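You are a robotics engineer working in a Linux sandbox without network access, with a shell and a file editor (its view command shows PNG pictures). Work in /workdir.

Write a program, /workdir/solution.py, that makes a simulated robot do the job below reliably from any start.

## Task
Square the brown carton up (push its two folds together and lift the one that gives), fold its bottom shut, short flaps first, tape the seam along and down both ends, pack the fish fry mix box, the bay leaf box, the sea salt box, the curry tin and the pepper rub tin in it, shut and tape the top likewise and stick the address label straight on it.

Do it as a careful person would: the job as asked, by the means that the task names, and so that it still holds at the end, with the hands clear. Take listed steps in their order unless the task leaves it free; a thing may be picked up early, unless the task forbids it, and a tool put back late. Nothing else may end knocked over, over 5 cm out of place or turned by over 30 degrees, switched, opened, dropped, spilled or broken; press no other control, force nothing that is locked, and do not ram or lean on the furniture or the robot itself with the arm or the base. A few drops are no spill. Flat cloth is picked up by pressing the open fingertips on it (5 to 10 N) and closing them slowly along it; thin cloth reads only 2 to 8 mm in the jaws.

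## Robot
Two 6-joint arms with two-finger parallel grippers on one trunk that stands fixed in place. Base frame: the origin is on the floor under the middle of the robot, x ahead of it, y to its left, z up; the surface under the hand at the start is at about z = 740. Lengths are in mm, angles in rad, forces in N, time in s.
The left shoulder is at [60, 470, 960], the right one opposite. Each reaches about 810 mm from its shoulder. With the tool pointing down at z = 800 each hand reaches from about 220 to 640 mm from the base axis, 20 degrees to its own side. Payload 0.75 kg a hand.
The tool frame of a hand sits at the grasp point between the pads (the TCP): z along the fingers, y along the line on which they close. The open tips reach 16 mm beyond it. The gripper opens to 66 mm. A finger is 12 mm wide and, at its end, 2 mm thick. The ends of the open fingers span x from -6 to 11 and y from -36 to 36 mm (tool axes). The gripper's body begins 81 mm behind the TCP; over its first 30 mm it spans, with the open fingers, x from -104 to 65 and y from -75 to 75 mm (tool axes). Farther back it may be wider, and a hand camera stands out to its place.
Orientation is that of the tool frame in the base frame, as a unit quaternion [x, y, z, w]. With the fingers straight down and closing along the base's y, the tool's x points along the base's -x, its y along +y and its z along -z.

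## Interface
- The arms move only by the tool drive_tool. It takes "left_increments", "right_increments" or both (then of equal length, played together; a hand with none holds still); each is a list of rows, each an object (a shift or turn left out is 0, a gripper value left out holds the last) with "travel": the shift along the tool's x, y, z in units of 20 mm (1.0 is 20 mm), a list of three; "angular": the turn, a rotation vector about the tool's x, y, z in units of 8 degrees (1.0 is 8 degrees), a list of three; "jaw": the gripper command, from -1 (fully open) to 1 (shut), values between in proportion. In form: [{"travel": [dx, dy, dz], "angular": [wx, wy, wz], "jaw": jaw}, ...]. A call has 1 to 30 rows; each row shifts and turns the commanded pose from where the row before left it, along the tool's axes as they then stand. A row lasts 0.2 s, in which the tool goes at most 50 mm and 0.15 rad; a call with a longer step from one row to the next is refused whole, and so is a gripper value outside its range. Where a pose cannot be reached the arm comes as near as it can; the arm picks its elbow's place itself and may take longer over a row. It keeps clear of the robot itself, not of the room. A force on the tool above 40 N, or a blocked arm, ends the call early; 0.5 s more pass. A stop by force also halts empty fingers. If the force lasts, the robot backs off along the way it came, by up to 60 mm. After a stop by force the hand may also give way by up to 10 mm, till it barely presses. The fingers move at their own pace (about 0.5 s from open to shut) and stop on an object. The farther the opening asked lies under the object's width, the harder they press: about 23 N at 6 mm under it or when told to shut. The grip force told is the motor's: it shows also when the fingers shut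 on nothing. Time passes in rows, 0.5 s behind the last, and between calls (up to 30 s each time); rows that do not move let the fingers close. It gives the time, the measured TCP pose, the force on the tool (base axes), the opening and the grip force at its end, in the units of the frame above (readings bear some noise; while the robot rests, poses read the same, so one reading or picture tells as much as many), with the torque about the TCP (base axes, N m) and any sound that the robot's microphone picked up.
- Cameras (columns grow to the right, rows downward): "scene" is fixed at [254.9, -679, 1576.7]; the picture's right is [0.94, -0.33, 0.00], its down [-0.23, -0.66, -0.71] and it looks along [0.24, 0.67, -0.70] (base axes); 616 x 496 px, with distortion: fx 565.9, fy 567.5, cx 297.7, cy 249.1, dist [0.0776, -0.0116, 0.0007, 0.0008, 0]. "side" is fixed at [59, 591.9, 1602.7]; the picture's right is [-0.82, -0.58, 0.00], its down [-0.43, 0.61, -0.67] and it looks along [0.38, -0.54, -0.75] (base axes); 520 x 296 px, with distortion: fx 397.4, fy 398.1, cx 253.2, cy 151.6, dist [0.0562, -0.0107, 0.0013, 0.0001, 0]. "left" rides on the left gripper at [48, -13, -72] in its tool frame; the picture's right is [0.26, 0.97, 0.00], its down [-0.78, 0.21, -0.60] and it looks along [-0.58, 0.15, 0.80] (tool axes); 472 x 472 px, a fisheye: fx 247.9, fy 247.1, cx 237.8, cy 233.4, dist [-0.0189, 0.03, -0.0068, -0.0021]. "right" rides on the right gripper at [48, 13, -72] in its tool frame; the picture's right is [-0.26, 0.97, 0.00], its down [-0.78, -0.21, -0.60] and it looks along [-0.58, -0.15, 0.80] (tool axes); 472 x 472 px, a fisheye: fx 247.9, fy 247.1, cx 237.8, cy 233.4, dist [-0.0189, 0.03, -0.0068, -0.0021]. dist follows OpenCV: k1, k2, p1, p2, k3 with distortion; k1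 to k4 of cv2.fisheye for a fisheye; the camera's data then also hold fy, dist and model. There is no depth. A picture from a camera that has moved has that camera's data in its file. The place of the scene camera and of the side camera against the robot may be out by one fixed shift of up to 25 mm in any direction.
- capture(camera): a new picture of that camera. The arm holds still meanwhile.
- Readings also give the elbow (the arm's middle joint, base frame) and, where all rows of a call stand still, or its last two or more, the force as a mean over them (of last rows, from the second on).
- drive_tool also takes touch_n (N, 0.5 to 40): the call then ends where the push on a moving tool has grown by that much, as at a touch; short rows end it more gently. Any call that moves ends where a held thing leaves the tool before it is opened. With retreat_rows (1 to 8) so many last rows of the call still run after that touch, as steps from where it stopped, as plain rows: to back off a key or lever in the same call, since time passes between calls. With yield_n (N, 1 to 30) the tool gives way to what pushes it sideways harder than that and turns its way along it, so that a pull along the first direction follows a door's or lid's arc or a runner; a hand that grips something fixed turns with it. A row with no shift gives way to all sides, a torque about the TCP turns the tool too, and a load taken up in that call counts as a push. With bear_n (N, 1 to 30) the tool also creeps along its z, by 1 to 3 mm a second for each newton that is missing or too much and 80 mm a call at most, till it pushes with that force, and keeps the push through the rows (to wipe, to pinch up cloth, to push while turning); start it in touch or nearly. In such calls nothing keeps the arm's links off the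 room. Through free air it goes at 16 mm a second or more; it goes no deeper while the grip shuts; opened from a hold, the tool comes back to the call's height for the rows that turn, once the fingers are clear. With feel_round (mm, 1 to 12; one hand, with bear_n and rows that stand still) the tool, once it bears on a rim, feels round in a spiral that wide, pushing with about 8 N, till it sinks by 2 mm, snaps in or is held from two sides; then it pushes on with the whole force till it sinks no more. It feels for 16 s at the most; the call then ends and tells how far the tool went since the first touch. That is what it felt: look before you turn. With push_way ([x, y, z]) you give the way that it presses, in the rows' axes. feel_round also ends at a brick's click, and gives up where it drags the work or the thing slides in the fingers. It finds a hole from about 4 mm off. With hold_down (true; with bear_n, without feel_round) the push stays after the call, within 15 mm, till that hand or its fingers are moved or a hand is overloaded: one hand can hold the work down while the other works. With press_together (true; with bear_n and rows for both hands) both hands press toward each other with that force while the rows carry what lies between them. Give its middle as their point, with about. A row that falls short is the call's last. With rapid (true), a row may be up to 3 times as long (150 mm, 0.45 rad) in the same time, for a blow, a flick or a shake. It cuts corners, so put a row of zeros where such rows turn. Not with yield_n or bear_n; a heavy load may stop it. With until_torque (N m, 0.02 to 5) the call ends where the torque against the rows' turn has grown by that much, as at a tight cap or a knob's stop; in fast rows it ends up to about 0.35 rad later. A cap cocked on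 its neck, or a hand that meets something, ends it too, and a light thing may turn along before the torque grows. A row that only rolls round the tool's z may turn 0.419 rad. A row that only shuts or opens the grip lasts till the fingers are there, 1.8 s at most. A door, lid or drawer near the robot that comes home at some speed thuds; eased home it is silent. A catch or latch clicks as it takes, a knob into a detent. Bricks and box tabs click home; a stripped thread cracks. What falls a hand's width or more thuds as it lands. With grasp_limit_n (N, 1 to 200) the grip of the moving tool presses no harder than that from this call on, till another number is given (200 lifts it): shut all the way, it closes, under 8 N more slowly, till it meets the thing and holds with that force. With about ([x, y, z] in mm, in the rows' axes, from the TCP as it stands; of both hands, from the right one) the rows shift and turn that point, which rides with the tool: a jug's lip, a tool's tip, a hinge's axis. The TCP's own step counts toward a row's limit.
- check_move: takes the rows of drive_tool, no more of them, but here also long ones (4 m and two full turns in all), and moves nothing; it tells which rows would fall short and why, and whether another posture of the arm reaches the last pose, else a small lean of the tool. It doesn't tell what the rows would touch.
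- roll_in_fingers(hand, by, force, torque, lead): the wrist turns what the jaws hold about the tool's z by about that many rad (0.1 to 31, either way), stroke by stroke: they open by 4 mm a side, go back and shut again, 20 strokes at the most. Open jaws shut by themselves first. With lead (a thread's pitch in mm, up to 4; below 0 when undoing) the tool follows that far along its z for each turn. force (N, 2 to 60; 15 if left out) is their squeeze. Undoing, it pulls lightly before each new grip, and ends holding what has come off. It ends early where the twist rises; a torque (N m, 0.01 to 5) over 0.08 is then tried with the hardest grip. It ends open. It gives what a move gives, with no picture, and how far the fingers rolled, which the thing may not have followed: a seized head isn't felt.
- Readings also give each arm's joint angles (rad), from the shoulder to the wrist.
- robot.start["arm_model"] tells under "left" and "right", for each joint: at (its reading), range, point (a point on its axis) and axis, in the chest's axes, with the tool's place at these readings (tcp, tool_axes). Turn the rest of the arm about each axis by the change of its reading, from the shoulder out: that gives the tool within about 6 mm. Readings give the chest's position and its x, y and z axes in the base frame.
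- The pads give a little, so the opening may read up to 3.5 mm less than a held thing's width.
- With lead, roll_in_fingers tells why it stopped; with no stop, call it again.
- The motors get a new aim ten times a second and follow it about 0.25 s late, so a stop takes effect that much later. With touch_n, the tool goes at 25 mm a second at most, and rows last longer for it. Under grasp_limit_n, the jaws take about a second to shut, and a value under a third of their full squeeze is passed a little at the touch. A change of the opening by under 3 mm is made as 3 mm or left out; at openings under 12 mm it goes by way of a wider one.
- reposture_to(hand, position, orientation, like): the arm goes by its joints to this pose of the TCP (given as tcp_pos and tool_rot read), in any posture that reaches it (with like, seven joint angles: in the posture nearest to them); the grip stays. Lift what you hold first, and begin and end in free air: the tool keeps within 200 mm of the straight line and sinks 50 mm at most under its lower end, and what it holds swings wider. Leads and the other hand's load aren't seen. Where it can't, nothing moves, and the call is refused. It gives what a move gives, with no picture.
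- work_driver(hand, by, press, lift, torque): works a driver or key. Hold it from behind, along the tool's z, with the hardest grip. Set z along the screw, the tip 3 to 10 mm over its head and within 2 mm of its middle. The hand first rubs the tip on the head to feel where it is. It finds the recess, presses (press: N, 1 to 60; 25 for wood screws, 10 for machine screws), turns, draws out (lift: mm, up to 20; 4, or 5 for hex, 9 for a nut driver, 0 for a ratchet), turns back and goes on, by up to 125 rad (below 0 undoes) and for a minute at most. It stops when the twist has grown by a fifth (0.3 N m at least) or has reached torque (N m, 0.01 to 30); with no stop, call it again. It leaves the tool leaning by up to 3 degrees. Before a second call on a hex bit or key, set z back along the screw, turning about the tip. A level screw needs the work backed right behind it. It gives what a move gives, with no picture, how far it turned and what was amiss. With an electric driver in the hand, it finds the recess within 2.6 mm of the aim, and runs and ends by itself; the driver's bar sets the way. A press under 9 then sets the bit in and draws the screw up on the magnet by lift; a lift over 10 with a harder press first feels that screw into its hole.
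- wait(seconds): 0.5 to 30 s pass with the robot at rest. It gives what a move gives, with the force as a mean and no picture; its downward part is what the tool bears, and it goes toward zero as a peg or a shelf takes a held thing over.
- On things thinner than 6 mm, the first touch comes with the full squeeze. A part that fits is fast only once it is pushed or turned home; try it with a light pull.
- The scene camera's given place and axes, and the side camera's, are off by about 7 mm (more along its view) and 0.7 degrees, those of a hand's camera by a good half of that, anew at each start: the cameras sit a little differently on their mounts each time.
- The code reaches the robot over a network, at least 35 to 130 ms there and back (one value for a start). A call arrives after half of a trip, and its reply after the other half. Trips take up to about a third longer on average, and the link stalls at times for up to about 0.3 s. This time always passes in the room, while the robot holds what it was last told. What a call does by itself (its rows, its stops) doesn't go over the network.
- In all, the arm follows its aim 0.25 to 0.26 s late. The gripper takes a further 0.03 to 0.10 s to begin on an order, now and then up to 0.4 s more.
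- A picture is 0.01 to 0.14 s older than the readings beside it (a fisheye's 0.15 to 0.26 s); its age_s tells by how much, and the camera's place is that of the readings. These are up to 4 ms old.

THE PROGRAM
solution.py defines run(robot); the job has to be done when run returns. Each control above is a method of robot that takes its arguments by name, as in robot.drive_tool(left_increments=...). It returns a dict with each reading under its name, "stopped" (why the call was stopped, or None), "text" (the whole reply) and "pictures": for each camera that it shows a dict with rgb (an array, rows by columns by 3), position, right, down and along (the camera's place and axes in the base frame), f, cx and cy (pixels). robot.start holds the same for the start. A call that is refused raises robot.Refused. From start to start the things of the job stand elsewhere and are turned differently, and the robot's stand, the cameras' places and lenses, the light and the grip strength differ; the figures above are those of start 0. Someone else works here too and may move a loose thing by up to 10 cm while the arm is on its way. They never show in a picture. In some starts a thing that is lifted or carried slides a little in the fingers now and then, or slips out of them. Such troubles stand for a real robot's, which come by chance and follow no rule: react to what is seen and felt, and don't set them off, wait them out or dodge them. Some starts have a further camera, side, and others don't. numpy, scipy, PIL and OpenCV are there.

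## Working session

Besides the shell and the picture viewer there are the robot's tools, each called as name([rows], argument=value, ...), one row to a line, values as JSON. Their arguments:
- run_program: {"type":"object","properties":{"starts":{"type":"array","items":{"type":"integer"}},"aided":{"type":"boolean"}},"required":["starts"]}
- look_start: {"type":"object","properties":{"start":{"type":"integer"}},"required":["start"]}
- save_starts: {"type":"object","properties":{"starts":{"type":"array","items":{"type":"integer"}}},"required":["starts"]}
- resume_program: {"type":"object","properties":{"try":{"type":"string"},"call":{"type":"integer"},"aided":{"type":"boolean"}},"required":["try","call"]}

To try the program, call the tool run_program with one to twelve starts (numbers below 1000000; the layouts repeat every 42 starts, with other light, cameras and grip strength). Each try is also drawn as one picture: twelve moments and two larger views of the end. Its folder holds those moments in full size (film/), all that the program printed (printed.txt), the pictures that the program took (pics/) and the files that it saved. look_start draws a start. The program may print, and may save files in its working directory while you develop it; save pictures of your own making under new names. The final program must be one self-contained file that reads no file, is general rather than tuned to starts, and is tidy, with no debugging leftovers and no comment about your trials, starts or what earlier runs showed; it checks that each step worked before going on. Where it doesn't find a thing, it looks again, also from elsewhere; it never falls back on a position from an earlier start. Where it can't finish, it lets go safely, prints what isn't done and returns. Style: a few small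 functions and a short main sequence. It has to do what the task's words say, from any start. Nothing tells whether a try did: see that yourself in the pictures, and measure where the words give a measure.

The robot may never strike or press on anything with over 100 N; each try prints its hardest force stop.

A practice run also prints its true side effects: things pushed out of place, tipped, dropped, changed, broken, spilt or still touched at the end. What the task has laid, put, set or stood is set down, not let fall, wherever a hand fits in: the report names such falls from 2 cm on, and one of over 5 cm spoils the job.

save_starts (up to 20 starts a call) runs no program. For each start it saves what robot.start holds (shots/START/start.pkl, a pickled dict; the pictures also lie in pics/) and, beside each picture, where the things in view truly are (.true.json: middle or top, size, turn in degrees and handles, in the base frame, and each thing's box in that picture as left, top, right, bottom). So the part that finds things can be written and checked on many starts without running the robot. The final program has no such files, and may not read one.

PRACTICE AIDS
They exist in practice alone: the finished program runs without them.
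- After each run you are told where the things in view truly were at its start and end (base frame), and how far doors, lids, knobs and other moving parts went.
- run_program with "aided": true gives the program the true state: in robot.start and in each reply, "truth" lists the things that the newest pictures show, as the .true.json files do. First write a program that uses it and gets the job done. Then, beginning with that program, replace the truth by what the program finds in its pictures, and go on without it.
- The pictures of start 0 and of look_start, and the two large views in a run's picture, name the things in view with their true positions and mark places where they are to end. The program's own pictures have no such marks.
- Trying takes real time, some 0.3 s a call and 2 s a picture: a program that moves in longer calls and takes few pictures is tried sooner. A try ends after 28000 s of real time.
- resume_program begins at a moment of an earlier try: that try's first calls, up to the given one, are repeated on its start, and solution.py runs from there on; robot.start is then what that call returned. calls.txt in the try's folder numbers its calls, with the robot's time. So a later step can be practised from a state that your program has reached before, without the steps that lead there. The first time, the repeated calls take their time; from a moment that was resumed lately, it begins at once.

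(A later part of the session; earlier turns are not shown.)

```bash
cd /workdir && cat src/20_vision.py src/25_match.py src/30_calibrate.py src/35_find.py
```

```text
# ---------------------------------------------------------------- pictures

class View:
    """A picture of a hand's fisheye camera, which is placed by the arm's calibration."""

    def __init__(self, picture, arm):
        self.rgb, self.read, self.q = np.asarray(picture["rgb"]), arm.read, arm.q
        axes = np.column_stack([picture[key] for key in ("right", "down", "along")])
        self.given = self.T = pose(picture["position"], Rotation.from_matrix(axes).as_matrix())
        self.focal = np.float32([picture["f"], picture["fy"]])
        self.centre, self.dist = np.float32([picture["cx"], picture["cy"]]), np.float32(picture["dist"][:4])
        clear = self.inside(np.moveaxis(np.indices(self.rgb.shape[1::-1]), 0, -1)).T & ~self.fingers(arm.opening)
        self.tones, self.colours = np.dstack([np.log(self.smooth() + 0.04), clear]), {}
        self.recalibrate(arm)

    def smooth(self):
        return cv2.GaussianBlur(self.rgb.astype(np.float32) / 255, (0, 0), 0.7)

    def fingers(self, opening):
        """The pixels that the hand's own fingers hide."""
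        finger = np.vstack([np.linspace((x, y, 18), (4 * x - 12, 8 * y + 2, -58), 12) for x in (-4, 12) for y in (-1, 4)])
        hidden = np.zeros(self.rgb.shape[:2], np.uint8)
        for side in 1, -1:
            points = (np.maximum(finger, (-99, -1, -99)) + (0, opening / 2, 0)) * (1, side, 1)
            cv2.fillConvexPoly(hidden, cv2.convexHull(self.project(apply(self.read, points)).astype(np.int32)), 1)
        return cv2.dilate(hidden, np.ones((9, 9))) > 0

    def likeness(self, colour):
        """How much each pixel is of a colour."""
        if colour not in self.colours:
            hue, saturation, value = cv2.split(cv2.cvtColor(self.smooth(), cv2.COLOR_RGB2HSV))
            hue = (hue + 60) % 360 - 60
            margins = (np.minimum(hue - colour[0], colour[1] - hue) / 7, (value - colour[4]) / 0.15,
                       np.minimum(saturation - colour[2], colour[3] - saturation) / 0.14)
            self.colours[colour] = np.clip(np.min(margins, axis=0) + 0.5, 0, 1)
        return self.colours[colour]

    def recalibrate(self, arm):
        self.tool = arm.corrected(self.read, self.q)
        self.T = self.tool @ inv(self.read) @ self.given @ pose(arm.terms[-6:-3], rot(arm.terms[-3:]))

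    def moved(self, T):
        view = copy(self)
        view.T = T
        return view

    def pixels(self, x, y, z):
        """Columns and rows of points in the camera's frame."""
        r = np.sqrt(x * x + y * y) + 1e-6
        t = np.arctan2(r, z)
        k, t2 = self.dist, np.minimum(t, 1.2) ** 2
        scale = np.minimum(t, 1.5) * (1 + t2 * (k[0] + t2 * (k[1] + t2 * (k[2] + t2 * k[3])))) / r
        return x * scale * self.focal[0] + self.centre[0], y * scale * self.focal[1] + self.centre[1]

    def project(self, points):
        return np.stack(self.pixels(*np.moveaxis(apply(inv(self.T), points), -1, 0)), -1)

    def inside(self, pixels):
        ok = ((pixels >= 3) & (pixels < np.array(self.rgb.shape[1::-1]) - 3)).all(-1)
        return ok & (np.linalg.norm(pixels - self.centre, axis=-1) < 252)

    def on_level(self, point, z):
        """Where the line of sight through a point meets a level."""
        ray = point - self.T[:3, 3]
        return point + ray * (z - point[2]) / ray[2]


def sample(image, pixels):
    """Values of an image at pixels given in an array of two or three dimensions."""
    grid = np.asarray(pixels, np.float32).reshape(len(pixels), -1, 2)
    return cv2.remap(image, grid, None, cv2.INTER_LINEAR).reshape(pixels.shape[:-1] + image.shape[2:])


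# ---------------------------------------------------------------- fitting shapes to pictures

# Colours: least and greatest hue (degrees), least and greatest saturation, least brightness.
CARD, ORANGE, RED = (29, 52, 0.2, 1.2, 0.1), (22, 47, 0.58, 1.2, 0.25), (-25, 14, 0.27, 1.2, 0.15)
YELLOW, GREEN, BLUE = (43, 68, 0.3, 1.2, 0.2), (70, 160, 0.13, 1.2, 0.08), (185, 250, 0.13, 1.2, 0.2)
WHITE = (-99, 399, -1, 0.16, 0.45)
RANDOM = np.random.default_rng(0)

Face = namedtuple("Face", "centre u v colour round", defaults=(False,))


def block(centre, size, colour):
    a, b, c = np.diag(size) / 2
    return [Face(centre + s * w, u, v, colour) for u, v, w in ((a, b, c), (b, c, a), (c, a, b)) for s in (1, -1)]


def drum(centre, radius, height, colour):
    ends = [Face(centre + s * height / 2 * Z, radius * X, radius * Y, colour, True) for s in (1, -1)]
    outward = [rot(Z * angle * DEG)[:, 0] * radius for angle in range(0, 360, 20)]
    return ends + [Face(centre + 0.99 * out, 0.18 * np.cross(Z, out), height / 2 * Z, colour) for out in outward]


class Shape:
    """Flat faces of known colours, the least fit at which they count as seen, the faces whose edges tell,
    and whether it shows how the thing is turned."""

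    def __init__(self, faces, name, least, part=None, turned=True):
        self.name, self.least, self.turned = name, least, turned
        self.centre, self.u, self.v, _, self.round = (np.array(values) for values in zip(*faces))
        self.colours = sorted({face.colour for face in faces})
        self.paint = np.array([self.colours.index(face.colour) for face in faces] + [-1])
        self.normal = np.array([unit(np.cross(face.u, face.v)) for face in faces])
        points, tangents = [], []
        for k in part or range(len(faces)):
            centre, u, v, _, is_round = faces[k]
            corners = [u + v, v - u, -u - v, u - v]
            if is_round:
                corners = [u * np.cos(angle) + v * np.sin(angle) for angle in np.arange(0, 360, 12) * DEG]
            for a, b in zip(corners, corners[1:] + corners[:1]):
                count = int(np.linalg.norm(b - a) / 4) + 1
                points += list(centre + a + np.outer(np.arange(count) + 0.5, b - a) / count)
                tangents += [b - a] * count
        self.points, self.tangents = np.array(points), np.array(tangents)

    def hit(self, eye, points):
        """The face that a ray from the eye through each point meets first (-1: none), and how far along it."""
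        rays = points - eye
        along = ((self.centre - eye) * self.normal).sum(1) / (rays @ self.normal.T + 1e-9)
        at = eye + along[..., None] * rays[:, None] - self.centre
        a, b = (((at * axis).sum(-1) / (axis * axis).sum(-1)) ** 2 for axis in (self.u, self.v))
        along[(np.where(self.round, a + b, np.maximum(a, b)) > 1) | (along <= 0)] = 99
        return np.where(along.min(1) < 99, along.argmin(1), -1), along.min(1)

    def probes(self, view, place, reach):
        """Pairs of points to both sides of the edges in view, and the colour that each should show."""
        eye = apply(inv(place), view.T[:3, 3])
        chosen = RANDOM.choice(len(self.points), 900)
        points = self.points[chosen]
        across = np.cross(self.tangents[chosen], points - eye)
        pixel = np.linalg.norm(points - eye, axis=1) / view.focal[0]
        half = 0.8 * pixel + RANDOM.random(len(points)) * np.maximum(reach, 1.4 * pixel)
        across *= (half / np.linalg.norm(across, axis=1))[:, None]
        (a, near), (b, far) = self.hit(eye, points + across), self.hit(eye, points - across)
        unlike = (self.paint[a] != self.paint[b]) | (abs((self.normal[a] * self.normal[b]).sum(1)) < 0.85)
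        ok = (a != b) & (unlike | (abs(near - far) > 0.1)) & (self.hit(eye, points)[1] > 1 - 4 / np.linalg.norm(eye))
        ok = np.flatnonzero(ok)[:260]
        return np.stack([points + across, points - across])[:, ok], self.paint[np.stack([a, b])[:, ok]]


def evidence(view, shape, probes, places):
    """For each place of a shape: how well its edges show in a view, summed, and how many of them are in sight."""
    def sides(image):
        return [cv2.remap(image, *grid, cv2.INTER_LINEAR) for grid in grids]

    points, paint = probes
    cameras = np.float32(inv(view.T) @ places)[:, :3].transpose(1, 0, 2)
    grids = [view.pixels(*(cameras @ np.float32(np.c_[side, np.ones(len(side))].T))) for side in points]
    first, second = sides(view.tones)
    red, green, blue, _ = cv2.split(cv2.absdiff(first, second))
    score = np.minimum(2 * np.maximum(np.maximum(red, green), blue), 0.6)
    for k, colour in enumerate(shape.colours):
        sign = ((paint[0] == k) * 1.0 - (paint[1] == k)) / np.maximum((paint >= 0).sum(0), 1)
        score += np.subtract(*sides(view.likeness(colour))) * np.float32(sign)
    clear = first[..., 3] * second[..., 3]
    return (score * clear).sum(1), clear.sum(1)


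def fit_of(views, shape, places, reach=0.0):
    """How well a shape fits the views at each of some places that lie close together (0 to 1.6)."""
    probes = [shape.probes(view, places[0], reach) for view in views]
    found = [(*evidence(view, shape, p, places), p[1].shape[1]) for view, p in zip(views, probes) if p[1].size]
    return sum(f[0] for f in found) / (1 + sum(0.5 * f[1] + 0.5 * f[2] for f in found)) + np.zeros(len(places))


def match(views, shape, guess, spread, about=(0, 0, 0)):
    """The place near `guess` at which a shape fits the views best, and how well. `spread` is what the
    guess may be out by, as shifts (mm) and turns (degrees) about a point of the shape."""
    def places(steps):
        T = np.tile(np.eye(4), (len(steps), 1, 1))
        T[:, :3, :3] = Rotation.from_rotvec(steps[:, 3:] * spread[3:] * DEG).as_matrix()
        T[:, :3, 3] = steps[:, :3] * spread[:3] + about - T[:, :3, :3] @ about
        return guess @ T

    spread, mean, scatter, size = np.array(spread), np.zeros(6), np.eye(6), np.ptp(shape.points, axis=0).max()
    for count in (2500, 1000, 600, 400, 300, 300, 300, 300, 300, 300, 300, 300):
        steps = mean + RANDOM.normal(size=(count, 6)) @ scatter * (spread > 0)
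        steps[0] = mean
        moved = places(steps[:40])[:, :3] @ np.c_[shape.points[::25], np.ones(len(shape.points[::25]))].T
        reach = np.sqrt(moved.var(0).sum(0).mean())
        best = steps[np.argsort(0.004 * (steps ** 2).sum(1) - fit_of(views, shape, places(steps), min(reach, size / 4)))[:20]]
        mean = best.mean(0)
        scatter = np.linalg.cholesky(1.5 * np.cov(best.T) + 0.06 * scatter.T @ scatter + 1e-9 * np.eye(6)).T
        if reach < 0.5:
            break
    return places(mean[None])[0], fit_of(views, shape, places(mean[None]))[0]

# ---------------------------------------------------------------- the flat carton and self-calibration

def flat_edges():
    """Points on the flat carton's top face: place, inward direction, and kind (0 rim, 1 slot, 2 crease)."""
    lines = []
    for s in (1, -1):
        lines += [((-110, s * 131.5, 6.9), (42, s * 131.5, 12.7), -s * Y, 0),
                  ((58, s * 135.5, 13.5), (282, s * 135.5, 13), -s * Y, 0),
                  ((287, s * 55, 12.5), (287, s * 130, 12.5), -X, 0),
                  ((-117, s * 55, 6.5), (-117, s * 125, 6.5), X, 0),
                  ((50, s * 55, 13), (50, s * 125, 13), X, 1),
                  ((-110, s * 46.5, 6.9), (42, s * 46.5, 12.7), Y, 2),
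                  ((58, s * 50.5, 13.5), (282, s * 50.5, 13), Y, 2)]
    points = np.vstack([np.linspace(a, b, 14) for a, b, _, _ in lines]) - 85 * X
    return points, np.repeat([line[2] for line in lines], 14, 0), np.repeat([line[3] for line in lines], 14)


def profiles(view, image, points, inward, along, reach):
    """An image sampled across edges: the profiles, their offsets, and the pixels with their normals."""
    pixels = view.project(points)
    tangent = view.project(points + along) - pixels
    tangent /= np.linalg.norm(tangent, axis=1, keepdims=True) + 1e-9
    normal = tangent[:, ::-1] * [-1, 1]
    normal *= np.where((normal * (view.project(points + inward) - pixels)).sum(1) < 0, -1, 1)[:, None]
    offsets = np.arange(-reach - 2, reach + 2.01, 0.25)
    across = pixels[:, None] + offsets[:, None] * normal[:, None]
    values = np.mean([sample(image, across + d * tangent[:, None]) for d in range(-2, 3)], axis=0)
    return values, offsets[8:-8], pixels, normal


def gripper_mask(view):
    """Where a picture is dull and grey, as the robot is."""
    rgb = cv2.GaussianBlur(view.rgb, (0, 0), 1).astype(np.float32)
    dull = (rgb[..., 0] - rgb[..., 2] < 12) & (rgb[..., 1] < 150)
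    return cv2.dilate(cv2.morphologyEx(dull.astype(np.uint8), cv2.MORPH_OPEN, np.ones((7, 7))), np.ones((9, 9)))


def sight_flat(view, flat, reach):
    """Camera pose relative to the flat carton, with the information matrix of (shift, turn), or None."""
    grey = cv2.GaussianBlur(view.rgb[..., :2].mean(-1).astype(np.float32), (0, 0), 0.7)
    hidden, (points, inward, kind) = gripper_mask(view), flat_edges()
    start, x = inv(flat) @ view.T, np.zeros(6)

    def camera(x):
        return view.moved(pose(start[:3, 3] + x[:3], rot(x[3:]) @ start[:3, :3]))

    card = np.median(sample(grey, camera(x).project(points + 25 * inward)))
    for reach in [r for r in (26, 22, 18, 12, 8, 4, 2.5, 2.5) if r <= reach]:
        values, offsets, pixels, normal = profiles(camera(x), grey, points, inward, np.cross(inward, Z), reach)
        step = (values[:, 12:-4] - values[:, 4:-12]) * ((values[:, 16:] > 0.75 * card) | (reach <= 4))
        line = (values[:, :-16] + values[:, 16:]) / 2 - values[:, 8:-8]
        score = np.where((kind == 0)[:, None], step, line)
        found = pixels + offsets[score.argmax(1), None] * normal
        ok = (score.max(1) > np.where(kind == 2, 3, 18)) & view.inside(found) & ((kind == 0) | (reach <= 4))
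        ok &= sample(hidden, found) == 0
        if ok.sum() < 20:
            return None
        fit = least_squares(
            lambda x: np.r_[((camera(x).project(points[ok]) - found[ok]) * normal[ok]).sum(1), x[:3] / 30, x[3:] / 0.1],
            x, loss="cauchy", f_scale=max(0.4, reach / 6), x_scale=[1, 1, 1, 0.003, 0.003, 0.003])
        x = fit.x
    if (abs(fit.fun) < 0.7).sum() < max(70, 0.7 * ok.sum()):
        return None
    return camera(x).T, fit.jac.T @ fit.jac


def solve_calibration(rig, sights, flat):
    """Fit both arms' terms and the flat carton's place to the sights. Returns the place and each sight's misfit."""
    n = len(SPREAD)
    floor = np.diag([0.7] * 3 + [0.1 * DEG] * 3) ** 2
    for _ in range(4):
        H = np.diag(np.r_[SPREAD, SPREAD, 100, 100, 1] ** -2.0)
        g = -H @ np.r_[rig.left.terms, rig.right.terms, 0, 0, 0]
        misfits = []
        for arm, view, relative, information in sights:
            view.recalibrate(arm)
            believed, seen = view.T, flat @ relative
            error = np.r_[(seen - believed)[:3, 3], rotvec(seen @ inv(believed))]
            lever = np.block([[np.eye(3), -skew((believed - view.tool)[:3, 3])], [np.zeros((3, 3)), np.eye(3)]])
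            A = np.zeros((6, 2 * n + 3))
            first = rig.arms.index(arm) * n
            A[:, first:first + n] = np.hstack([lever @ arm.basis(view.q), np.kron(np.eye(2), believed[:3, :3])])
            A[:2, -3:-1], A[:, -1] = -np.eye(2), -np.r_[np.cross(Z, (seen - flat)[:3, 3]), Z]
            B = np.kron(np.eye(2), flat[:3, :3])
            W = np.linalg.inv(B @ np.linalg.inv(information) @ B.T * 0.5 + floor)
            misfits.append(np.sqrt(error @ W @ error / 6))
            H, g = H + A.T @ W @ A, g + A.T @ W @ error
        step = np.linalg.solve(H, g)
        rig.left.terms, rig.right.terms = rig.left.terms + step[:n], rig.right.terms + step[n:2 * n]
        flat = placed(*(flat[:2, 3] + step[-3:-1]), yaw_of(flat) + step[-1])
    return flat, np.array(misfits)


def gaze(eye, target, roll, tilt=0.5):
    """Tool pose that aims the hand's camera from about `eye` at `target`; at roll 0 the camera is uppermost."""
    along = unit(np.subtract(target, eye))
    return tool(eye, along, np.cross(along, Z)) @ turn(Z, roll) @ turn(Y, tilt) @ shift(-48, 0, 72)


def calibration_poses(arm, target):
    """Varied poses, high over the table, from which the hand's camera sees the whole flat carton."""
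    poses = []
    for x, y, z, roll in ((380, 200, 1130, 0), (330, 330, 1030, -50), (470, 260, 1050, -80), (430, 150, 1150, -130),
                          (300, 220, 1060, 40), (400, 310, 1000, 80), (470, 210, 1100, 120), (340, 150, 1130, 150),
                          (420, 250, 1020, 20), (300, 290, 1120, -20)):
        eye = np.array([x, arm.side * y + 0.5 * target[1], z])
        poses.append(gaze(eye, target, arm.side * roll * DEG))
    return poses


def calibrate(rig, flat):
    """Find the arms' and cameras' errors from views of the flat carton. Returns the carton's place."""
    sights, misfits = [], []
    for k, poses in enumerate(zip(*[calibration_poses(arm, flat[:3, 3]) for arm in rig.arms])):
        for arm, view in views_from(rig, dict(zip(rig.arms, poses))).items():
            sight = sight_flat(view, flat, 26 if k < 3 else 12)
            if sight:
                view.tones = None
                sights.append((arm, view, *sight))
                flat, misfits = solve_calibration(rig, sights, flat)
    print("   sights", [sum(sight[0] is arm for sight in sights) for arm in rig.arms], np.sort(misfits)[-3:].round(1))
    if min(sum(sight[0] is arm for sight in sights) for arm in rig.arms) < 5 or max(misfits) > 4:
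        for arm in rig.arms:
            arm.terms = 0 * arm.terms
        raise Failed("the views of the flat carton do not agree")
    return flat


# ---------------------------------------------------------------- finding things

BOTTOM_UP, TOP_UP, TRAY = TABLE + 135.5, TABLE + 52.5, TABLE + 12
OPEN, CREASED, FOLDED, SHUT = (0, 0, 0, 0), (38, 38, 0, 0), (87, 87, 48, 48), (90, 90, 90, 90)
FLAT = Shape([Face(np.array([0, 0, 10.0]), 205 * X, 134 * Y, CARD)], "the flat carton", 0.5)
GUN = Shape(drum((33, 10, 30), 54, 48, ORANGE) + block((-90, -16.5, 29), (127, 23, 30), RED)
            + [Face(np.array([33, 10, 55.5]), 36.5 * X, 36.5 * Y, RED, True)], "the tape gun", 0.68)


def on_flap(hinge, out, angle, radius):
    """Point on a flap's outer face, and its normal, when it is folded in by `angle`."""
    normal = out * np.cos(angle) + Z * np.sin(angle)
    return hinge + radius * (Z * np.cos(angle) - out * np.sin(angle)) + 2 * normal, normal


def box_shape(box, angles, part=(0, 1, 2, 3)):
    """Four walls down to the table and their flaps (left, right, near, far), folded in by `angles`."""
    walls, flaps, foot = [], [], TABLE - box[2, 3]
    for out, angle in zip((X, -X, Y, -Y), angles):
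        along, (half, width, hinge) = np.cross(Z, out), (124, 89, 46.5) if out[0] else (89, 124, 50.5)
        middle, normal = on_flap((half - 2) * out + hinge * Z, out, angle * DEG, 42.5)
        walls.append(Face(half * out + (hinge + foot) / 2 * Z, width * along, (hinge - foot) / 2 * Z, CARD))
        flaps.append(Face(middle, (width - 3) * along, 42.5 * np.cross(normal, along), CARD))
    return Shape(walls + flaps, "the box", 0.33, part)


def views_from(rig, goals):
    """Pictures by the open hands from those of the goals that they can reach."""
    goals = {arm: T for arm, T in goals.items() if arm.slack(T) > 0.1}
    if goals:
        rig.swing(goals, {arm: 66 for arm in goals})
        rig.rest()
    return {arm: rig.look(arm) for arm in goals}


def looks(rig, target, arms):
    """Pictures of a place by the given hands, each time from elsewhere."""
    def vantage(arm, back, aside, up):
        poses = [gaze(target + (-back - k, (aside - k) * arm.side, up), target, np.pi, 0.17) for k in (0, 50, 100, 150)]
        return max(poses, key=lambda T: arm.slack(T) > 0.1)

    for offsets in (100, 250, 290), (60, 150, 400), (170, 220, 330):
        views = views_from(rig, {arm: vantage(arm, *offsets) for arm in arms})
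        if views:
            yield list(views.values())


def lying(views, shape, guess):
    """The place of a thing on its level, also if it has been moved from the guess, or None."""
    fits = [match(views, shape, guess, (far, far, 0, 0, 0, askew * shape.turned))
            for far, askew in ((12, 6), (20, 55), (55, 18))]
    place, quality = max(fits, key=lambda fit: fit[1] - 0.08 * gap(fit[0], guess)[1])
    return place if quality > shape.least and gap(place, guess)[0] < 160 else None


def find(rig, shape, guess, arms):
    for views in looks(rig, guess[:3, 3], arms):
        place = lying(views, shape, guess)
        if place is not None:
            return place
    raise Failed(f"{shape.name} is not found")


def find_box(rig, guess, flaps, arms=None):
    return find(rig, box_shape(guess, flaps), guess, arms or rig.arms)


def check_flaps(rig, guess, flaps, raised, arms):
    """Find the box, each of whose long flaps must fit clearly better at its angle than at `raised`."""
    def fit(k, angle):
        places = np.array([box @ shift(*offset) for offset in RANDOM.normal(0, 3, (60, 3))])
        return fit_of(views, box_shape(box, (*flaps[:k], angle, *flaps[k + 1:]), [4 + k]), places, 2).max()

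    for views in looks(rig, guess[:3, 3], arms):
        box = lying(views, box_shape(guess, flaps), guess)
        if box is not None:
            ratio = max(fit(k, raised) / fit(k, flaps[k]) for k in (2, 3))
            print("   flaps", flaps, round(ratio, 2))
            if ratio < 0.85:
                return box
    raise Failed("the flaps are not down")


def find_flat(rig, guess):
    """Each camera is fitted on its own, so this works before the calibration too."""
    for views in looks(rig, guess[:3, 3], rig.arms):
        places = []
        for view in views:
            sight = sight_flat(view, match([view], FLAT, guess, (70, 70, 0, 0, 0, 18))[0], 26)
            if sight:
                T = view.T @ inv(sight[0])
                places.append([*view.on_level(T[:3, 3], TABLE)[:2], yaw_of(T)])
        if places:
            return placed(*np.mean(places, axis=0))
    raise Failed("the flat carton is not found")


def check_still(rig, shape, place, arms):
    """Look from where the hands are whether a thing has been moved while they were on their way."""
    views = [rig.look(arm) for arm in arms]
    here, quality = match(views, shape, place, (4, 4, 0, 0, 0, 2))
    seen, better = match(views, shape, place, (50, 50, 0, 0, 0, 12))
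    print("   still", shape.name, round(quality, 2), round(better, 2), round(gap(seen, place)[0]))
    if better > max(1.3 * quality, shape.least) and not near(seen, place, 18, 8):
        raise Failed(f"{shape.name} has been moved")


def reach_box(rig, box, flaps, goals, openings):
    """Take the hands through goals that end close to the box."""
    rig.swing(goals[0], openings)
    rig.move(path(goals))
    check_still(rig, box_shape(box, flaps), box, goals[0])


def close_in(rig, arm, shape, guess, far, close, opening=66, within=25):
    """Look at a thing from `far` and again from `close` (tool poses in its frame), as it may have been moved."""
    def seen_near(guess, distance, degrees):
        place = lying([rig.look(arm)], shape, guess)
        if place is None or not near(place, guess, distance, degrees):
            raise Failed(f"{shape.name} is not where it was seen")
        return place

    rig.swing({arm: guess @ far}, {arm: 66})
    rig.rest()
    place = seen_near(guess, within, 25)
    rig.move({arm: place @ close}, openings={arm: opening})
    rig.settle({arm: place @ close}, 2)
    return seen_near(place, 14, 9)


def held(rig, arm, shape, hold, spread):
    """The tool's pose in the frame of the thing that it holds, which may have slid from `hold`."""
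    place, quality = match([rig.look(arm)], shape, arm.pose @ inv(hold), spread, hold[:3, 3])
    return inv(place) @ arm.pose if quality > 0.55 * shape.least else hold
```

```bash
cd /workdir && cat src/40_square.py src/45_flaps.py src/48_carry.py src/50_gun.py
```

```text
# ---------------------------------------------------------------- squaring the carton up
# Flat frame: origin on the table midway between the folds, x toward the right fold, y toward the top flaps.

LONG, SHORT, GRIP_LINE = 240.0, 170.0, -8.0


def fold_tip(arm, jaws=66):
    """Edge of the outer fingertip, which pushes on a fold."""
    return np.array([4.0, jaws / 2 * arm.side, 16.0])


def at_folds(rig, frame, span, heights, leans, tilts, force=0.0, jaws=66):
    """Goals for the outer fingertips on a frame's x axis, with the hands leaning outward and tilted toward its y."""
    goals = {}
    for arm, z, lean, tilt in zip(rig.arms, *np.broadcast_arrays(heights, leans, tilts, (0, 0))[:3]):
        s, c = arm.side * np.sin(lean * DEG), np.cos(lean * DEG)
        T = tool(np.array([-arm.side * span / 2, 0, z]), (s, 0, -c), -np.array([c, 0, s]), fold_tip(arm, jaws))
        T = frame @ T @ turn(Y, tilt * DEG, fold_tip(arm, jaws) - 7 * np.sign(tilt) * X)
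        goals[arm] = arm.pressing(T, force * arm.side * frame[:3, 0])
    return goals


def span_at(opening):
    """Distance between the fingertips in the two folds when the walls stand open by an angle."""
    return 2 + np.hypot(LONG + SHORT * np.cos(opening * DEG), SHORT * np.sin(opening * DEG))


def fold_span(rig):
    left, right = (apply(arm.pose, fold_tip(arm)) for arm in rig.arms)
    return np.linalg.norm(left - right)


def tilts_for(frame):
    """The more the carton lies askew, the more the hands tilt to keep their wrists bent."""
    return np.multiply((0.6, -0.3), yaw_of(frame) / DEG + 90)


def feel_table(rig, line):
    """Set the fingertips on the table beside the folds. Returns the heights that they read there."""
    def beside(z):
        return at_folds(rig, line @ shift(2), 428, z, 18, tilts_for(line))

    rig.swing(beside(120), {arm: 66 for arm in rig.arms})
    rig.move(beside(35))
    rig.settle(beside(35), 3)
    check_still(rig, FLAT, line @ shift(y=-GRIP_LINE), rig.arms)
    rig.move({arm: arm.pressing(T, -11 * Z, apply(T, fold_tip(arm))) for arm, T in beside(0).items()}, 25)
    heights = [apply(arm.pose - T, fold_tip(arm))[2] for arm, T in beside(0.7).items()]
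    print("   table", np.round(heights, 1), [arm.force[2] for arm in rig.arms])
    return np.clip(heights, -6, 6)


def crack_open(rig, line):
    """Push the two folds together, with the fingertips at the height of their creases, and lift them a little."""
    def squeezing(span, force):
        return at_folds(rig, line, span, creases, 18, tilts_for(line), force)

    creases = feel_table(rig, line) + (3.5, 9.0)
    rig.move(squeezing(418, 0), 40)
    rig.settle(squeezing(418, 0), 0.7)
    force = min(16, *(58 / gap(squeezing(408, 1)[arm], T)[0] for arm, T in squeezing(408, 0).items()))
    rig.move(squeezing(408, force), 40)
    for heights, leans, most in (((5, 33), (21, 18), 16), ((16, 56), (31, 23), 10)):
        rig.move(at_folds(rig, line, 408, heights, leans, tilts_for(line), min(force, most)), 50)
    if not 370 < fold_span(rig) < 409:
        rig.move(path([at_folds(rig, line, span, z, 18, tilts_for(line)) for span, z in ((400, 16), (425, 20), (425, 120))]), 80)
        raise Failed("the carton has not opened")


def stand_up(rig, line, spot):
    """Roll the opening carton upright between its folds, bottom up, and bend it so far past square that it stays square."""
    def rising(t, roll, z, opening, lean, force):
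        frame = between(line, spot @ shift(y=-25), t)
        tilts = tilts_for(frame) - np.interp(roll, [60, 90], [0, 8])
        return at_folds(rig, frame @ shift(z=z) @ turn(X, -roll * DEG), span_at(opening), 0, lean, tilts, force)

    def upright(t, opening, force):
        frame = spot @ shift(0, 25 * t - 25, 182) @ turn(Z, 40 * t * DEG) @ turn(X, -90 * DEG)
        goals = at_folds(rig, frame, span_at(opening), 0, (90 - 22 * t, 90 + 22 * t), -12 - 14 * t, force, 14)
        return {**goals, rig.right: shift(z=-26 * t) @ goals[rig.right]}

    slide = [at_folds(rig, T, 407, (22, 58), (31, 23), tilts_for(T), 9) for T in (between(line, spot, t) for t in (0.3, 0.6))]
    steps = ((0.8, 0, 85, 28, 50, 7), (1, 0, 125, 34, 75, 6), (1, 0, 150, 40, 90, 5.5), (1, 22, 175, 44, 90, 5),
             (1, 45, 190, 48, 90, 5), (1, 68, 190, 53, 90, 4.5), (1, 90, 185, 58, 90, 4))
    rig.move(path(slide), 70)
    rig.move(path([rising(*step) for step in steps]), 110)
    rig.move(path([upright(t, 60 + 12 * t, 4) for t in np.linspace(0, 1, 6)]), 100, {arm: 14 for arm in rig.arms})
    rig.move(path([upright(1, opening, 2.5) for opening in np.linspace(78, 132, 7)]), 90)
    rig.move(path([upright(1, opening, 0) for opening in (120, 105, 90, 75, 60)]), 80)
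    rig.move({arm: shift(z=1020 - arm.goal[2, 3]) @ arm.goal @ shift(z=-30) for arm in rig.arms})


# ---------------------------------------------------------------- flaps
# Box frame: origin in the middle between the walls, x along the seam toward the left hand, z up.

def heading(azimuth):
    return np.array([np.cos(azimuth), np.sin(azimuth), 0.0])


def fingertips(p, outward, elevation, normal):
    """Hand, camera up, that comes from `outward` at an elevation and touches a face of that normal at p."""
    T = tool(p, -outward * np.cos(elevation) - Z * np.sin(elevation), np.cross(Z, outward))
    return T @ shift(-np.clip(4 - 40 * (T[:3, 0] @ normal), -3, 11), 0, -16)


def on_short_flap(box, arm, angle):
    out = arm.side * X
    p, normal = on_flap(122 * out + 46.5 * Z, out, angle * DEG, 58)
    return box @ fingertips(p, out, np.interp(angle, [0, 137], [46, 72]) * DEG, normal)


def on_near_flap(box, arm, angle, force):
    p, normal = on_flap(87 * Y + 50.5 * Z, Y, angle * DEG, 55)
    return arm.pressing(box @ fingertips(p, unit(Y - X), 50 * DEG, normal), -force * box[:3, :3] @ normal)


def on_far_flap(box, arm, angle, force):
    """Open hand whose one fingertip pushes the far flap; when that is shut, the other rests on the near flap."""
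    p, normal = on_flap(-87 * Y + 50.5 * Z, -Y, angle * DEG, np.interp(angle, [45, 90], [66, 54]))
    return arm.pressing(box @ tool(p + 80 * X, -X - 1.3 * Z, -Y, (11, 33, 16)), -force * box[:3, :3] @ normal)


def beside_seam(box, arm, force):
    """Shut left hand that holds the box down by its far flap, out of the tape gun's way."""
    T = tool(np.array([30, -68, 52.5]), (-1, 1, -1.5), -X - Y, (11, 0, 16))
    return arm.pressing(box @ T, -force * Z)


def astride(box, arm, opening, x, y, z, roll, down=0.0, slope=24):
    """Open hand at its end of the box: one fingertip at (x, y, z) on the short flap, the other outside a long flap."""
    out = arm.side * X
    T = tool(np.array([arm.side * x, -arm.side * y, z]), -out - Z * np.tan(slope * DEG), np.cross(Z, out))
    return arm.pressing(box @ T @ turn(Z, roll * DEG) @ shift(-4, -1 - opening / 2, -16), -down * Z)


def prefold(rig, box):
    """Fold the short flaps in once, which breaks their creases and forces the walls square."""
    way = [{arm: shift(z=z) @ on_short_flap(box, arm, -33) for arm in rig.arms} for z in (50, 0)]
    reach_box(rig, box, OPEN, way, {arm: 30 for arm in rig.arms})
    angles = (0, 15, 30, 45, 60, 75, 90, 60, 30, 0)
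    rig.move({arm: [on_short_flap(box, arm, angle) for angle in angles] for arm in rig.arms}, 90)
    rig.lift(60, *rig.arms)


def fold_flaps(rig, box):
    """Hold the short flaps down with one finger of each hand while the other finger rolls a long flap over them."""
    def go(arms, opening, *places):
        rig.move({arm: [astride(box, arm, opening, *place) for place in places] for arm in arms}, 80,
                 {arm: opening for arm in arms})

    way = [{arm: astride(box, arm, 66, x, 42, z, 10) for arm in rig.arms} for x, z in ((170, 150), (150, 110))]
    reach_box(rig, box, CREASED, way, {arm: 66 for arm in rig.arms})
    go(rig.arms, 66, (120, 42, 102, 10), (100, 40, 96, 10, 2), (86, 40, 80, 10, 5), (80, 38, 62, 15, 7), (80, 38, 50, 20, 9))
    for arm in rig.right, rig.left:
        go([arm], 66, (82, 35, 50, 45, 10), (84, 33, 50, 75, 11))
        go([arm], 46, (84, 31, 50, 80, 11), (86, 31, 49, 102, 12), (88, 33, 53, 102, 6), (112, 33, 54, 96, 4, 32),
           (126, 28, 54, 88, 3, 46))
        go([arm], 60, (142, 18, 54, 80, 3, 55), (156, 16, 52, 78, 3, 55), (156, 12, 36, 78, 6, 55), (154, 10, 18, 78, 10, 55))
    go(rig.arms, 60, (156, 14, 45, 78, 0, 55), (180, 26, 100, 78, 0, 45), (190, 42, 160, 84, 0, 35))


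def shut_long_flaps(rig, box):
    """Shut the long flaps and leave the left hand holding both down."""
    left, right = rig.arms
    way = [{right: shift(z=z) @ on_near_flap(box, right, 15, 0), left: shift(z=z) @ on_far_flap(box, left, 0, 0)} for z in (75, 0)]
    reach_box(rig, box, FOLDED, way, {right: 0, left: 66})
    rig.move({right: [on_near_flap(box, right, *step) for step in ((30, 0), (50, 2), (70, 5), (90, 10))]}, 80)
    steps = ((25, 1), (45, 6), (60, 6), (75, 7), (90, 10))
    rig.move({left: [on_far_flap(box, left, *step) for step in steps]}, 80)
    rig.lift(100, right)


# ---------------------------------------------------------------- moving the box

CORNER, PIVOT = np.array([124.0, -89.0, 0.0]), -22.0


def on_end_walls(rig, box, room=0.0, force=0.0):
    """Goals for shut fingertips on the two end walls."""
    goals = {}
    for arm in rig.arms:
        normal = arm.side * box[:3, 0]
        along = -heading((94 if arm is rig.left else -74) * DEG) - 0.62 * Z
        T = tool(apply(box, (arm.side * 125, 0, 22)), along, np.cross(Z, along), (-3, 0, 16))
        goals[arm] = arm.pressing(T @ shift(z=-room), -force * normal)
    return goals


def carry_box(rig, box, to, flaps):
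    """Clamp the box between its end walls, gently while no flaps brace it, and set it down at another place."""
    force = 4.5 if box[2, 3] > TOP_UP and flaps in (OPEN, CREASED) else 7
    way = [on_end_walls(rig, shift(z=50) @ box, 80), on_end_walls(rig, box, 50), on_end_walls(rig, box, 22)]
    reach_box(rig, box, flaps, way, {arm: 0 for arm in rig.arms})
    rig.move(on_end_walls(rig, box, 0, force), 40)
    lifted = [shift(z=15) @ between(box, to, t) for t in np.linspace(0, 1, 7)]
    rig.move(path([on_end_walls(rig, T, 0, force) for T in lifted + [to]]), 80)
    rig.move(path([on_end_walls(rig, to, 12), on_end_walls(rig, to, 50), on_end_walls(rig, shift(z=50) @ to, 80)]), 100)


def place_box(rig, job, spot, flaps):
    """Find the box, and carry it to a spot unless it is about there."""
    for _ in range(3):
        job.box = find_box(rig, job.box, flaps)
        if near(job.box, spot, 28, 10):
            return job.box
        carry_box(rig, job.box, spot, flaps)
        job.box = spot
    raise Failed("the box does not get to its place")


def on_corners(rig, box, room=0.0, force=0.0):
    """Goals for open hands astride two opposite edges of the box, leaning toward where the arms come from."""
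    goals = {}
    for arm in rig.arms:
        out = arm.side * unit(X - Y)
        want = box[:3, :3].T @ unit(heading((80 if arm is rig.left else -92) * DEG) + 0.6 * Z)
        swerve = np.clip(np.arctan2(np.cross(out, want)[2], out @ want), -0.4, 0.4)
        rise, level = np.clip(np.arcsin(want[2]), -0.55, 0.55), rot(Z * swerve) @ out
        middle = arm.side * CORNER + PIVOT * Z - 33 * rot(-Z * swerve) @ out + room * level
        T = tool(middle, -level * np.cos(rise) - Z * np.sin(rise), np.cross(Z, level), (4, 0, 16))
        goals[arm] = arm.pressing(box @ T, -force * box[:3, :3] @ unit(arm.side * CORNER))
    return goals


def roll_over(rig, box, spot):
    """Turn the box over about the diagonal between two opposite edges. Returns where it should then stand."""
    yaw = 72 * DEG - yaw_of(box) - 2 * np.arctan2(CORNER[1], CORNER[0])
    way = []
    for t in np.linspace(0, 1, 25):
        height = np.interp(t, [0, 0.2, 0.75, 1], [BOTTOM_UP + PIVOT, 950, 950, TOP_UP - PIVOT])
        R = rot(Z * yaw * t ** 2) @ box[:3, :3] @ rot(unit(CORNER) * -np.pi * np.clip((t - 0.05) / 0.85, 0, 1))
        way.append(pose(np.r_[box[:2, 3] + t * (spot - box[:2, 3]), height], R) @ shift(z=-PIVOT))
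    start = [on_corners(rig, shift(z=130) @ box, 70), on_corners(rig, box, 60), on_corners(rig, box, 25)]
    reach_box(rig, box, SHUT, start, {arm: 66 for arm in rig.arms})
    rig.move(on_corners(rig, box, 0, 8), 40)
    rig.move(path([on_corners(rig, T, 0, 8) for T in way]), 100)
    rig.move(path([on_corners(rig, way[-1], 12), on_corners(rig, way[-1], 60),
                   on_corners(rig, shift(z=130) @ way[-1], 70)]), 100)
    return placed(*spot, 72 * DEG, TOP_UP)


# ---------------------------------------------------------------- the tape gun
# Gun frame: x to the nose, z up along the roller while the gun lies on its side, origin on the table.

ROLLER, ROLLER_RADIUS = np.array([139.5, -47.5, 29.0]), 12.0
GUN_WEIGHT, GUN_CENTRE = 3.7, np.array([38.0, 14.0, 29.0])
TOP_GRIP = tool(np.array([-52, -14, 29.0]), -Z, Y)
WORK_GRIP = tool(np.array([-52, -14, 22.0]), (np.sin(42 * DEG), 0, -np.cos(42 * DEG)), -Y)
ROOF, END = 52.5 + ROLLER_RADIUS, 124 + ROLLER_RADIUS


def gun_rolled(lying, t):
    """The gun part t of the way from lying to standing on its roller, whose lower rim stays in place."""
    rim = ROLLER * (1, 1, 0) - ROLLER_RADIUS * Y
    return (lying @ pose(rim) @ turn(Z, -35 * DEG * t) @ turn(X, 90 * DEG * t)
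            @ turn(Z, -35 * DEG * t, ROLLER_RADIUS * Y) @ pose(-rim))


def gun_upright(box, centre, pitch):
    """The gun with its roller's middle at `centre` of the box frame, trailing along the seam, handle up by `pitch`."""
    return box @ pose(centre, np.column_stack([-X, Z, Y])) @ turn(Z, -pitch * DEG) @ pose(-ROLLER)


def parking_place(arm, flat, gun):
    """Where the gun is clear of the carton and lies right for the wrist."""
    x, y = np.clip(gun[0, 3], 388, 470), min(-465, apply(flat, (205, 0, 0))[1] - 150)
    return placed(x, y, np.arctan2(y - arm.shoulder[1], x - 150) - 36 * DEG)


def held_gun(rig, hold):
    return held(rig, rig.right, GUN, hold, (7, 1.5, 7, 2, 4, 2))


def grasp_gun(rig, guess, grip):
    """Take the lying gun by its handle. Returns where it lies."""
    arm = rig.right
    gun = close_in(rig, arm, GUN, guess, shift(40 * (grip is TOP_GRIP), 0, 200) @ grip, shift(z=60) @ grip, 56)
    rig.move({arm: gun @ grip}, 60)
    rig.settle({arm: gun @ grip})
    rig.grip({arm: 0})
    if not 17 < arm.opening < 28:
        raise Failed("the tape gun is not in the hand")
    return gun


def place_gun(rig, job, spot):
    """Find the gun, and slide it over the table to a spot unless it is about there."""
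    arm = rig.right
    for _ in range(3):
        job.gun = find(rig, GUN, job.gun, [arm])
        if near(job.gun, spot, 25, 10):
            return
        gun = grasp_gun(rig, job.gun, TOP_GRIP)
        job.gun_places.append(gun)
        rig.move({arm: [shift(z=3) @ between(gun, spot, t) @ TOP_GRIP for t in np.linspace(0.2, 1, 5)]}, 80)
        job.gun = spot
        rig.grip({arm: 56})
        rig.lift(200, arm)
    raise Failed("the tape gun does not get to its place")


def take_gun(rig, guess):
    """Roll the gun upright on the table, where its weight cannot twist it in the fingers, and lift it."""
    arm, gun = rig.right, grasp_gun(rig, guess, WORK_GRIP)
    hold = inv(gun) @ arm.pose
    rig.move({arm: [gun_rolled(gun, t) @ hold for t in np.linspace(0.1, 1, 10)]}, 120)
    rig.lift(120, arm)
    return held_gun(rig, hold)


def lay_gun(rig, hold, place):
    arm = rig.right
    rig.swing({arm: shift(z=150) @ gun_rolled(place, 1) @ hold})
    hold = held_gun(rig, hold)
    rig.move({arm: shift(z=25) @ gun_rolled(place, 1) @ hold})
    rig.move({arm: [shift(z=3) @ gun_rolled(place, t) @ hold for t in np.linspace(1, 0, 11)]}, 100)
    rig.grip({arm: 56})
    rig.lift(200, arm)


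class Taping:
    """Steers the held gun's roller in the box frame. Each stretch of tape that sticks is heard to rip off the roll."""

    def __init__(self, rig, box, hold):
        self.rig, self.arm, self.box, self.hold = rig, rig.right, box, hold
        self.bias = np.zeros(3)
        rig.sounds.clear()

    @property
    def roller(self):
        return apply(inv(self.box) @ self.arm.pose @ inv(self.hold), ROLLER)

    def goal(self, x, z, pitch, push=np.zeros(3)):
        gun = gun_upright(self.box, self.bias + (x, 0, z), pitch)
        T = self.arm.pressing(gun @ self.hold, GUN_WEIGHT * Z, apply(gun, GUN_CENTRE))
        return self.arm.pressing(T, self.box[:3, :3] @ push, apply(gun, ROLLER))

    def go(self, *places, speed=50):
        self.rig.move({self.arm: [self.goal(*place) for place in places]}, speed)

    def hover(self, x, z, pitch):
        """Bring the roller down to a place in free air, and learn how far the arm falls short there."""
        self.go((x, z + 24, pitch), (x, z, pitch), speed=80)
        self.hold = held_gun(self.rig, self.hold)
        self.bias = np.clip(self.bias + (x, 0, z) - self.roller, -30, 30)

    def press(self, x, z, pitch, way, forces):
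        """Push the roller on with growing force till one more stretch has been heard to stick."""
        for force in forces:
            self.go((x, z, pitch, force * way), speed=50)
            if "rip" in self.rig.sounds:
                self.rig.sounds.remove("rip")
                return True
        return False

    def stick(self, x, z, pitch, way):
        """Stick the stretch at a place, coming from free air."""
        for lower in (0, 8, -6):
            self.hover(x - 12 * way[0], z - lower - 12 * way[2], pitch)
            if self.press(x, z - lower * abs(way[0]), pitch, way, (3, 5, 7, 9, 11)):
                return
        raise Failed("the tape does not stick")

    def along_wall(self, end, pitch):
        """Stick both stretches of an end wall, in the order in which the tape runs."""
        for z in (44, 16)[::end]:
            self.stick(end * END, z, pitch, -end * X)
            self.go((end * (END + 12), z, pitch))

    def along_roof(self, first, last):
        """Stick the seam's stretches from `first` up to `last`. Returns how many of them were not heard."""
        silent = 0
        for x in 20 * np.arange(first, last) - 110:
            if x == -110:
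                self.stick(x, ROOF, 90, -Z)
            else:
                silent += not self.press(x, ROOF, 90, -Z, (6, 8.5, 11))
            self.bias[:2] += 0.5 * ((x, 0) - self.roller[:2])
        self.rig.sounds.clear()
        self.go((x, ROOF + 15, 90))
        return silent

    def cut(self):
        """Tilt the blade against the tape and draw the gun away till the tape parts."""
        for place in ((175, 15, 45), (190, 45, 70), (195, 85, 80), (195, 125, 80), (195, 165, 80)):
            self.go(place, speed=80)
            if "snap" in self.rig.sounds:
                return
        raise Failed("the tape is not cut")

    def leave(self):
        """Take the gun up and away from the box."""
        self.go((self.roller[0] * 0.8, 190, 85), (-100, 190, 90), speed=150)


def tape_seam(rig, box, taping):
    """Run the tape up one end wall, along the seam and down the other, while the left hand holds the box."""
    left = rig.left
    rig.swing({rig.right: taping.goal(-175, 90, 110)})
    taping.along_wall(-1, 110)
    taping.go((-146, 78, 100), speed=80)
    silent = taping.along_roof(0, 5)
    rig.lift(60, left, speed=60)
    rig.swing({left: shift(z=60) @ beside_seam(box, left, 0)}, {left: 0})
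    rig.move({left: [shift(z=20) @ beside_seam(box, left, 0), beside_seam(box, left, 9)]}, 80)
    silent += taping.along_roof(5, 12)
    taping.go((135, 82, 60), (150, 65, 35), speed=80)
    taping.along_wall(1, 35)
    taping.cut()
    print("   silent", silent)
    if silent > 3:
        raise Failed("the tape is not stuck all along the seam")
```

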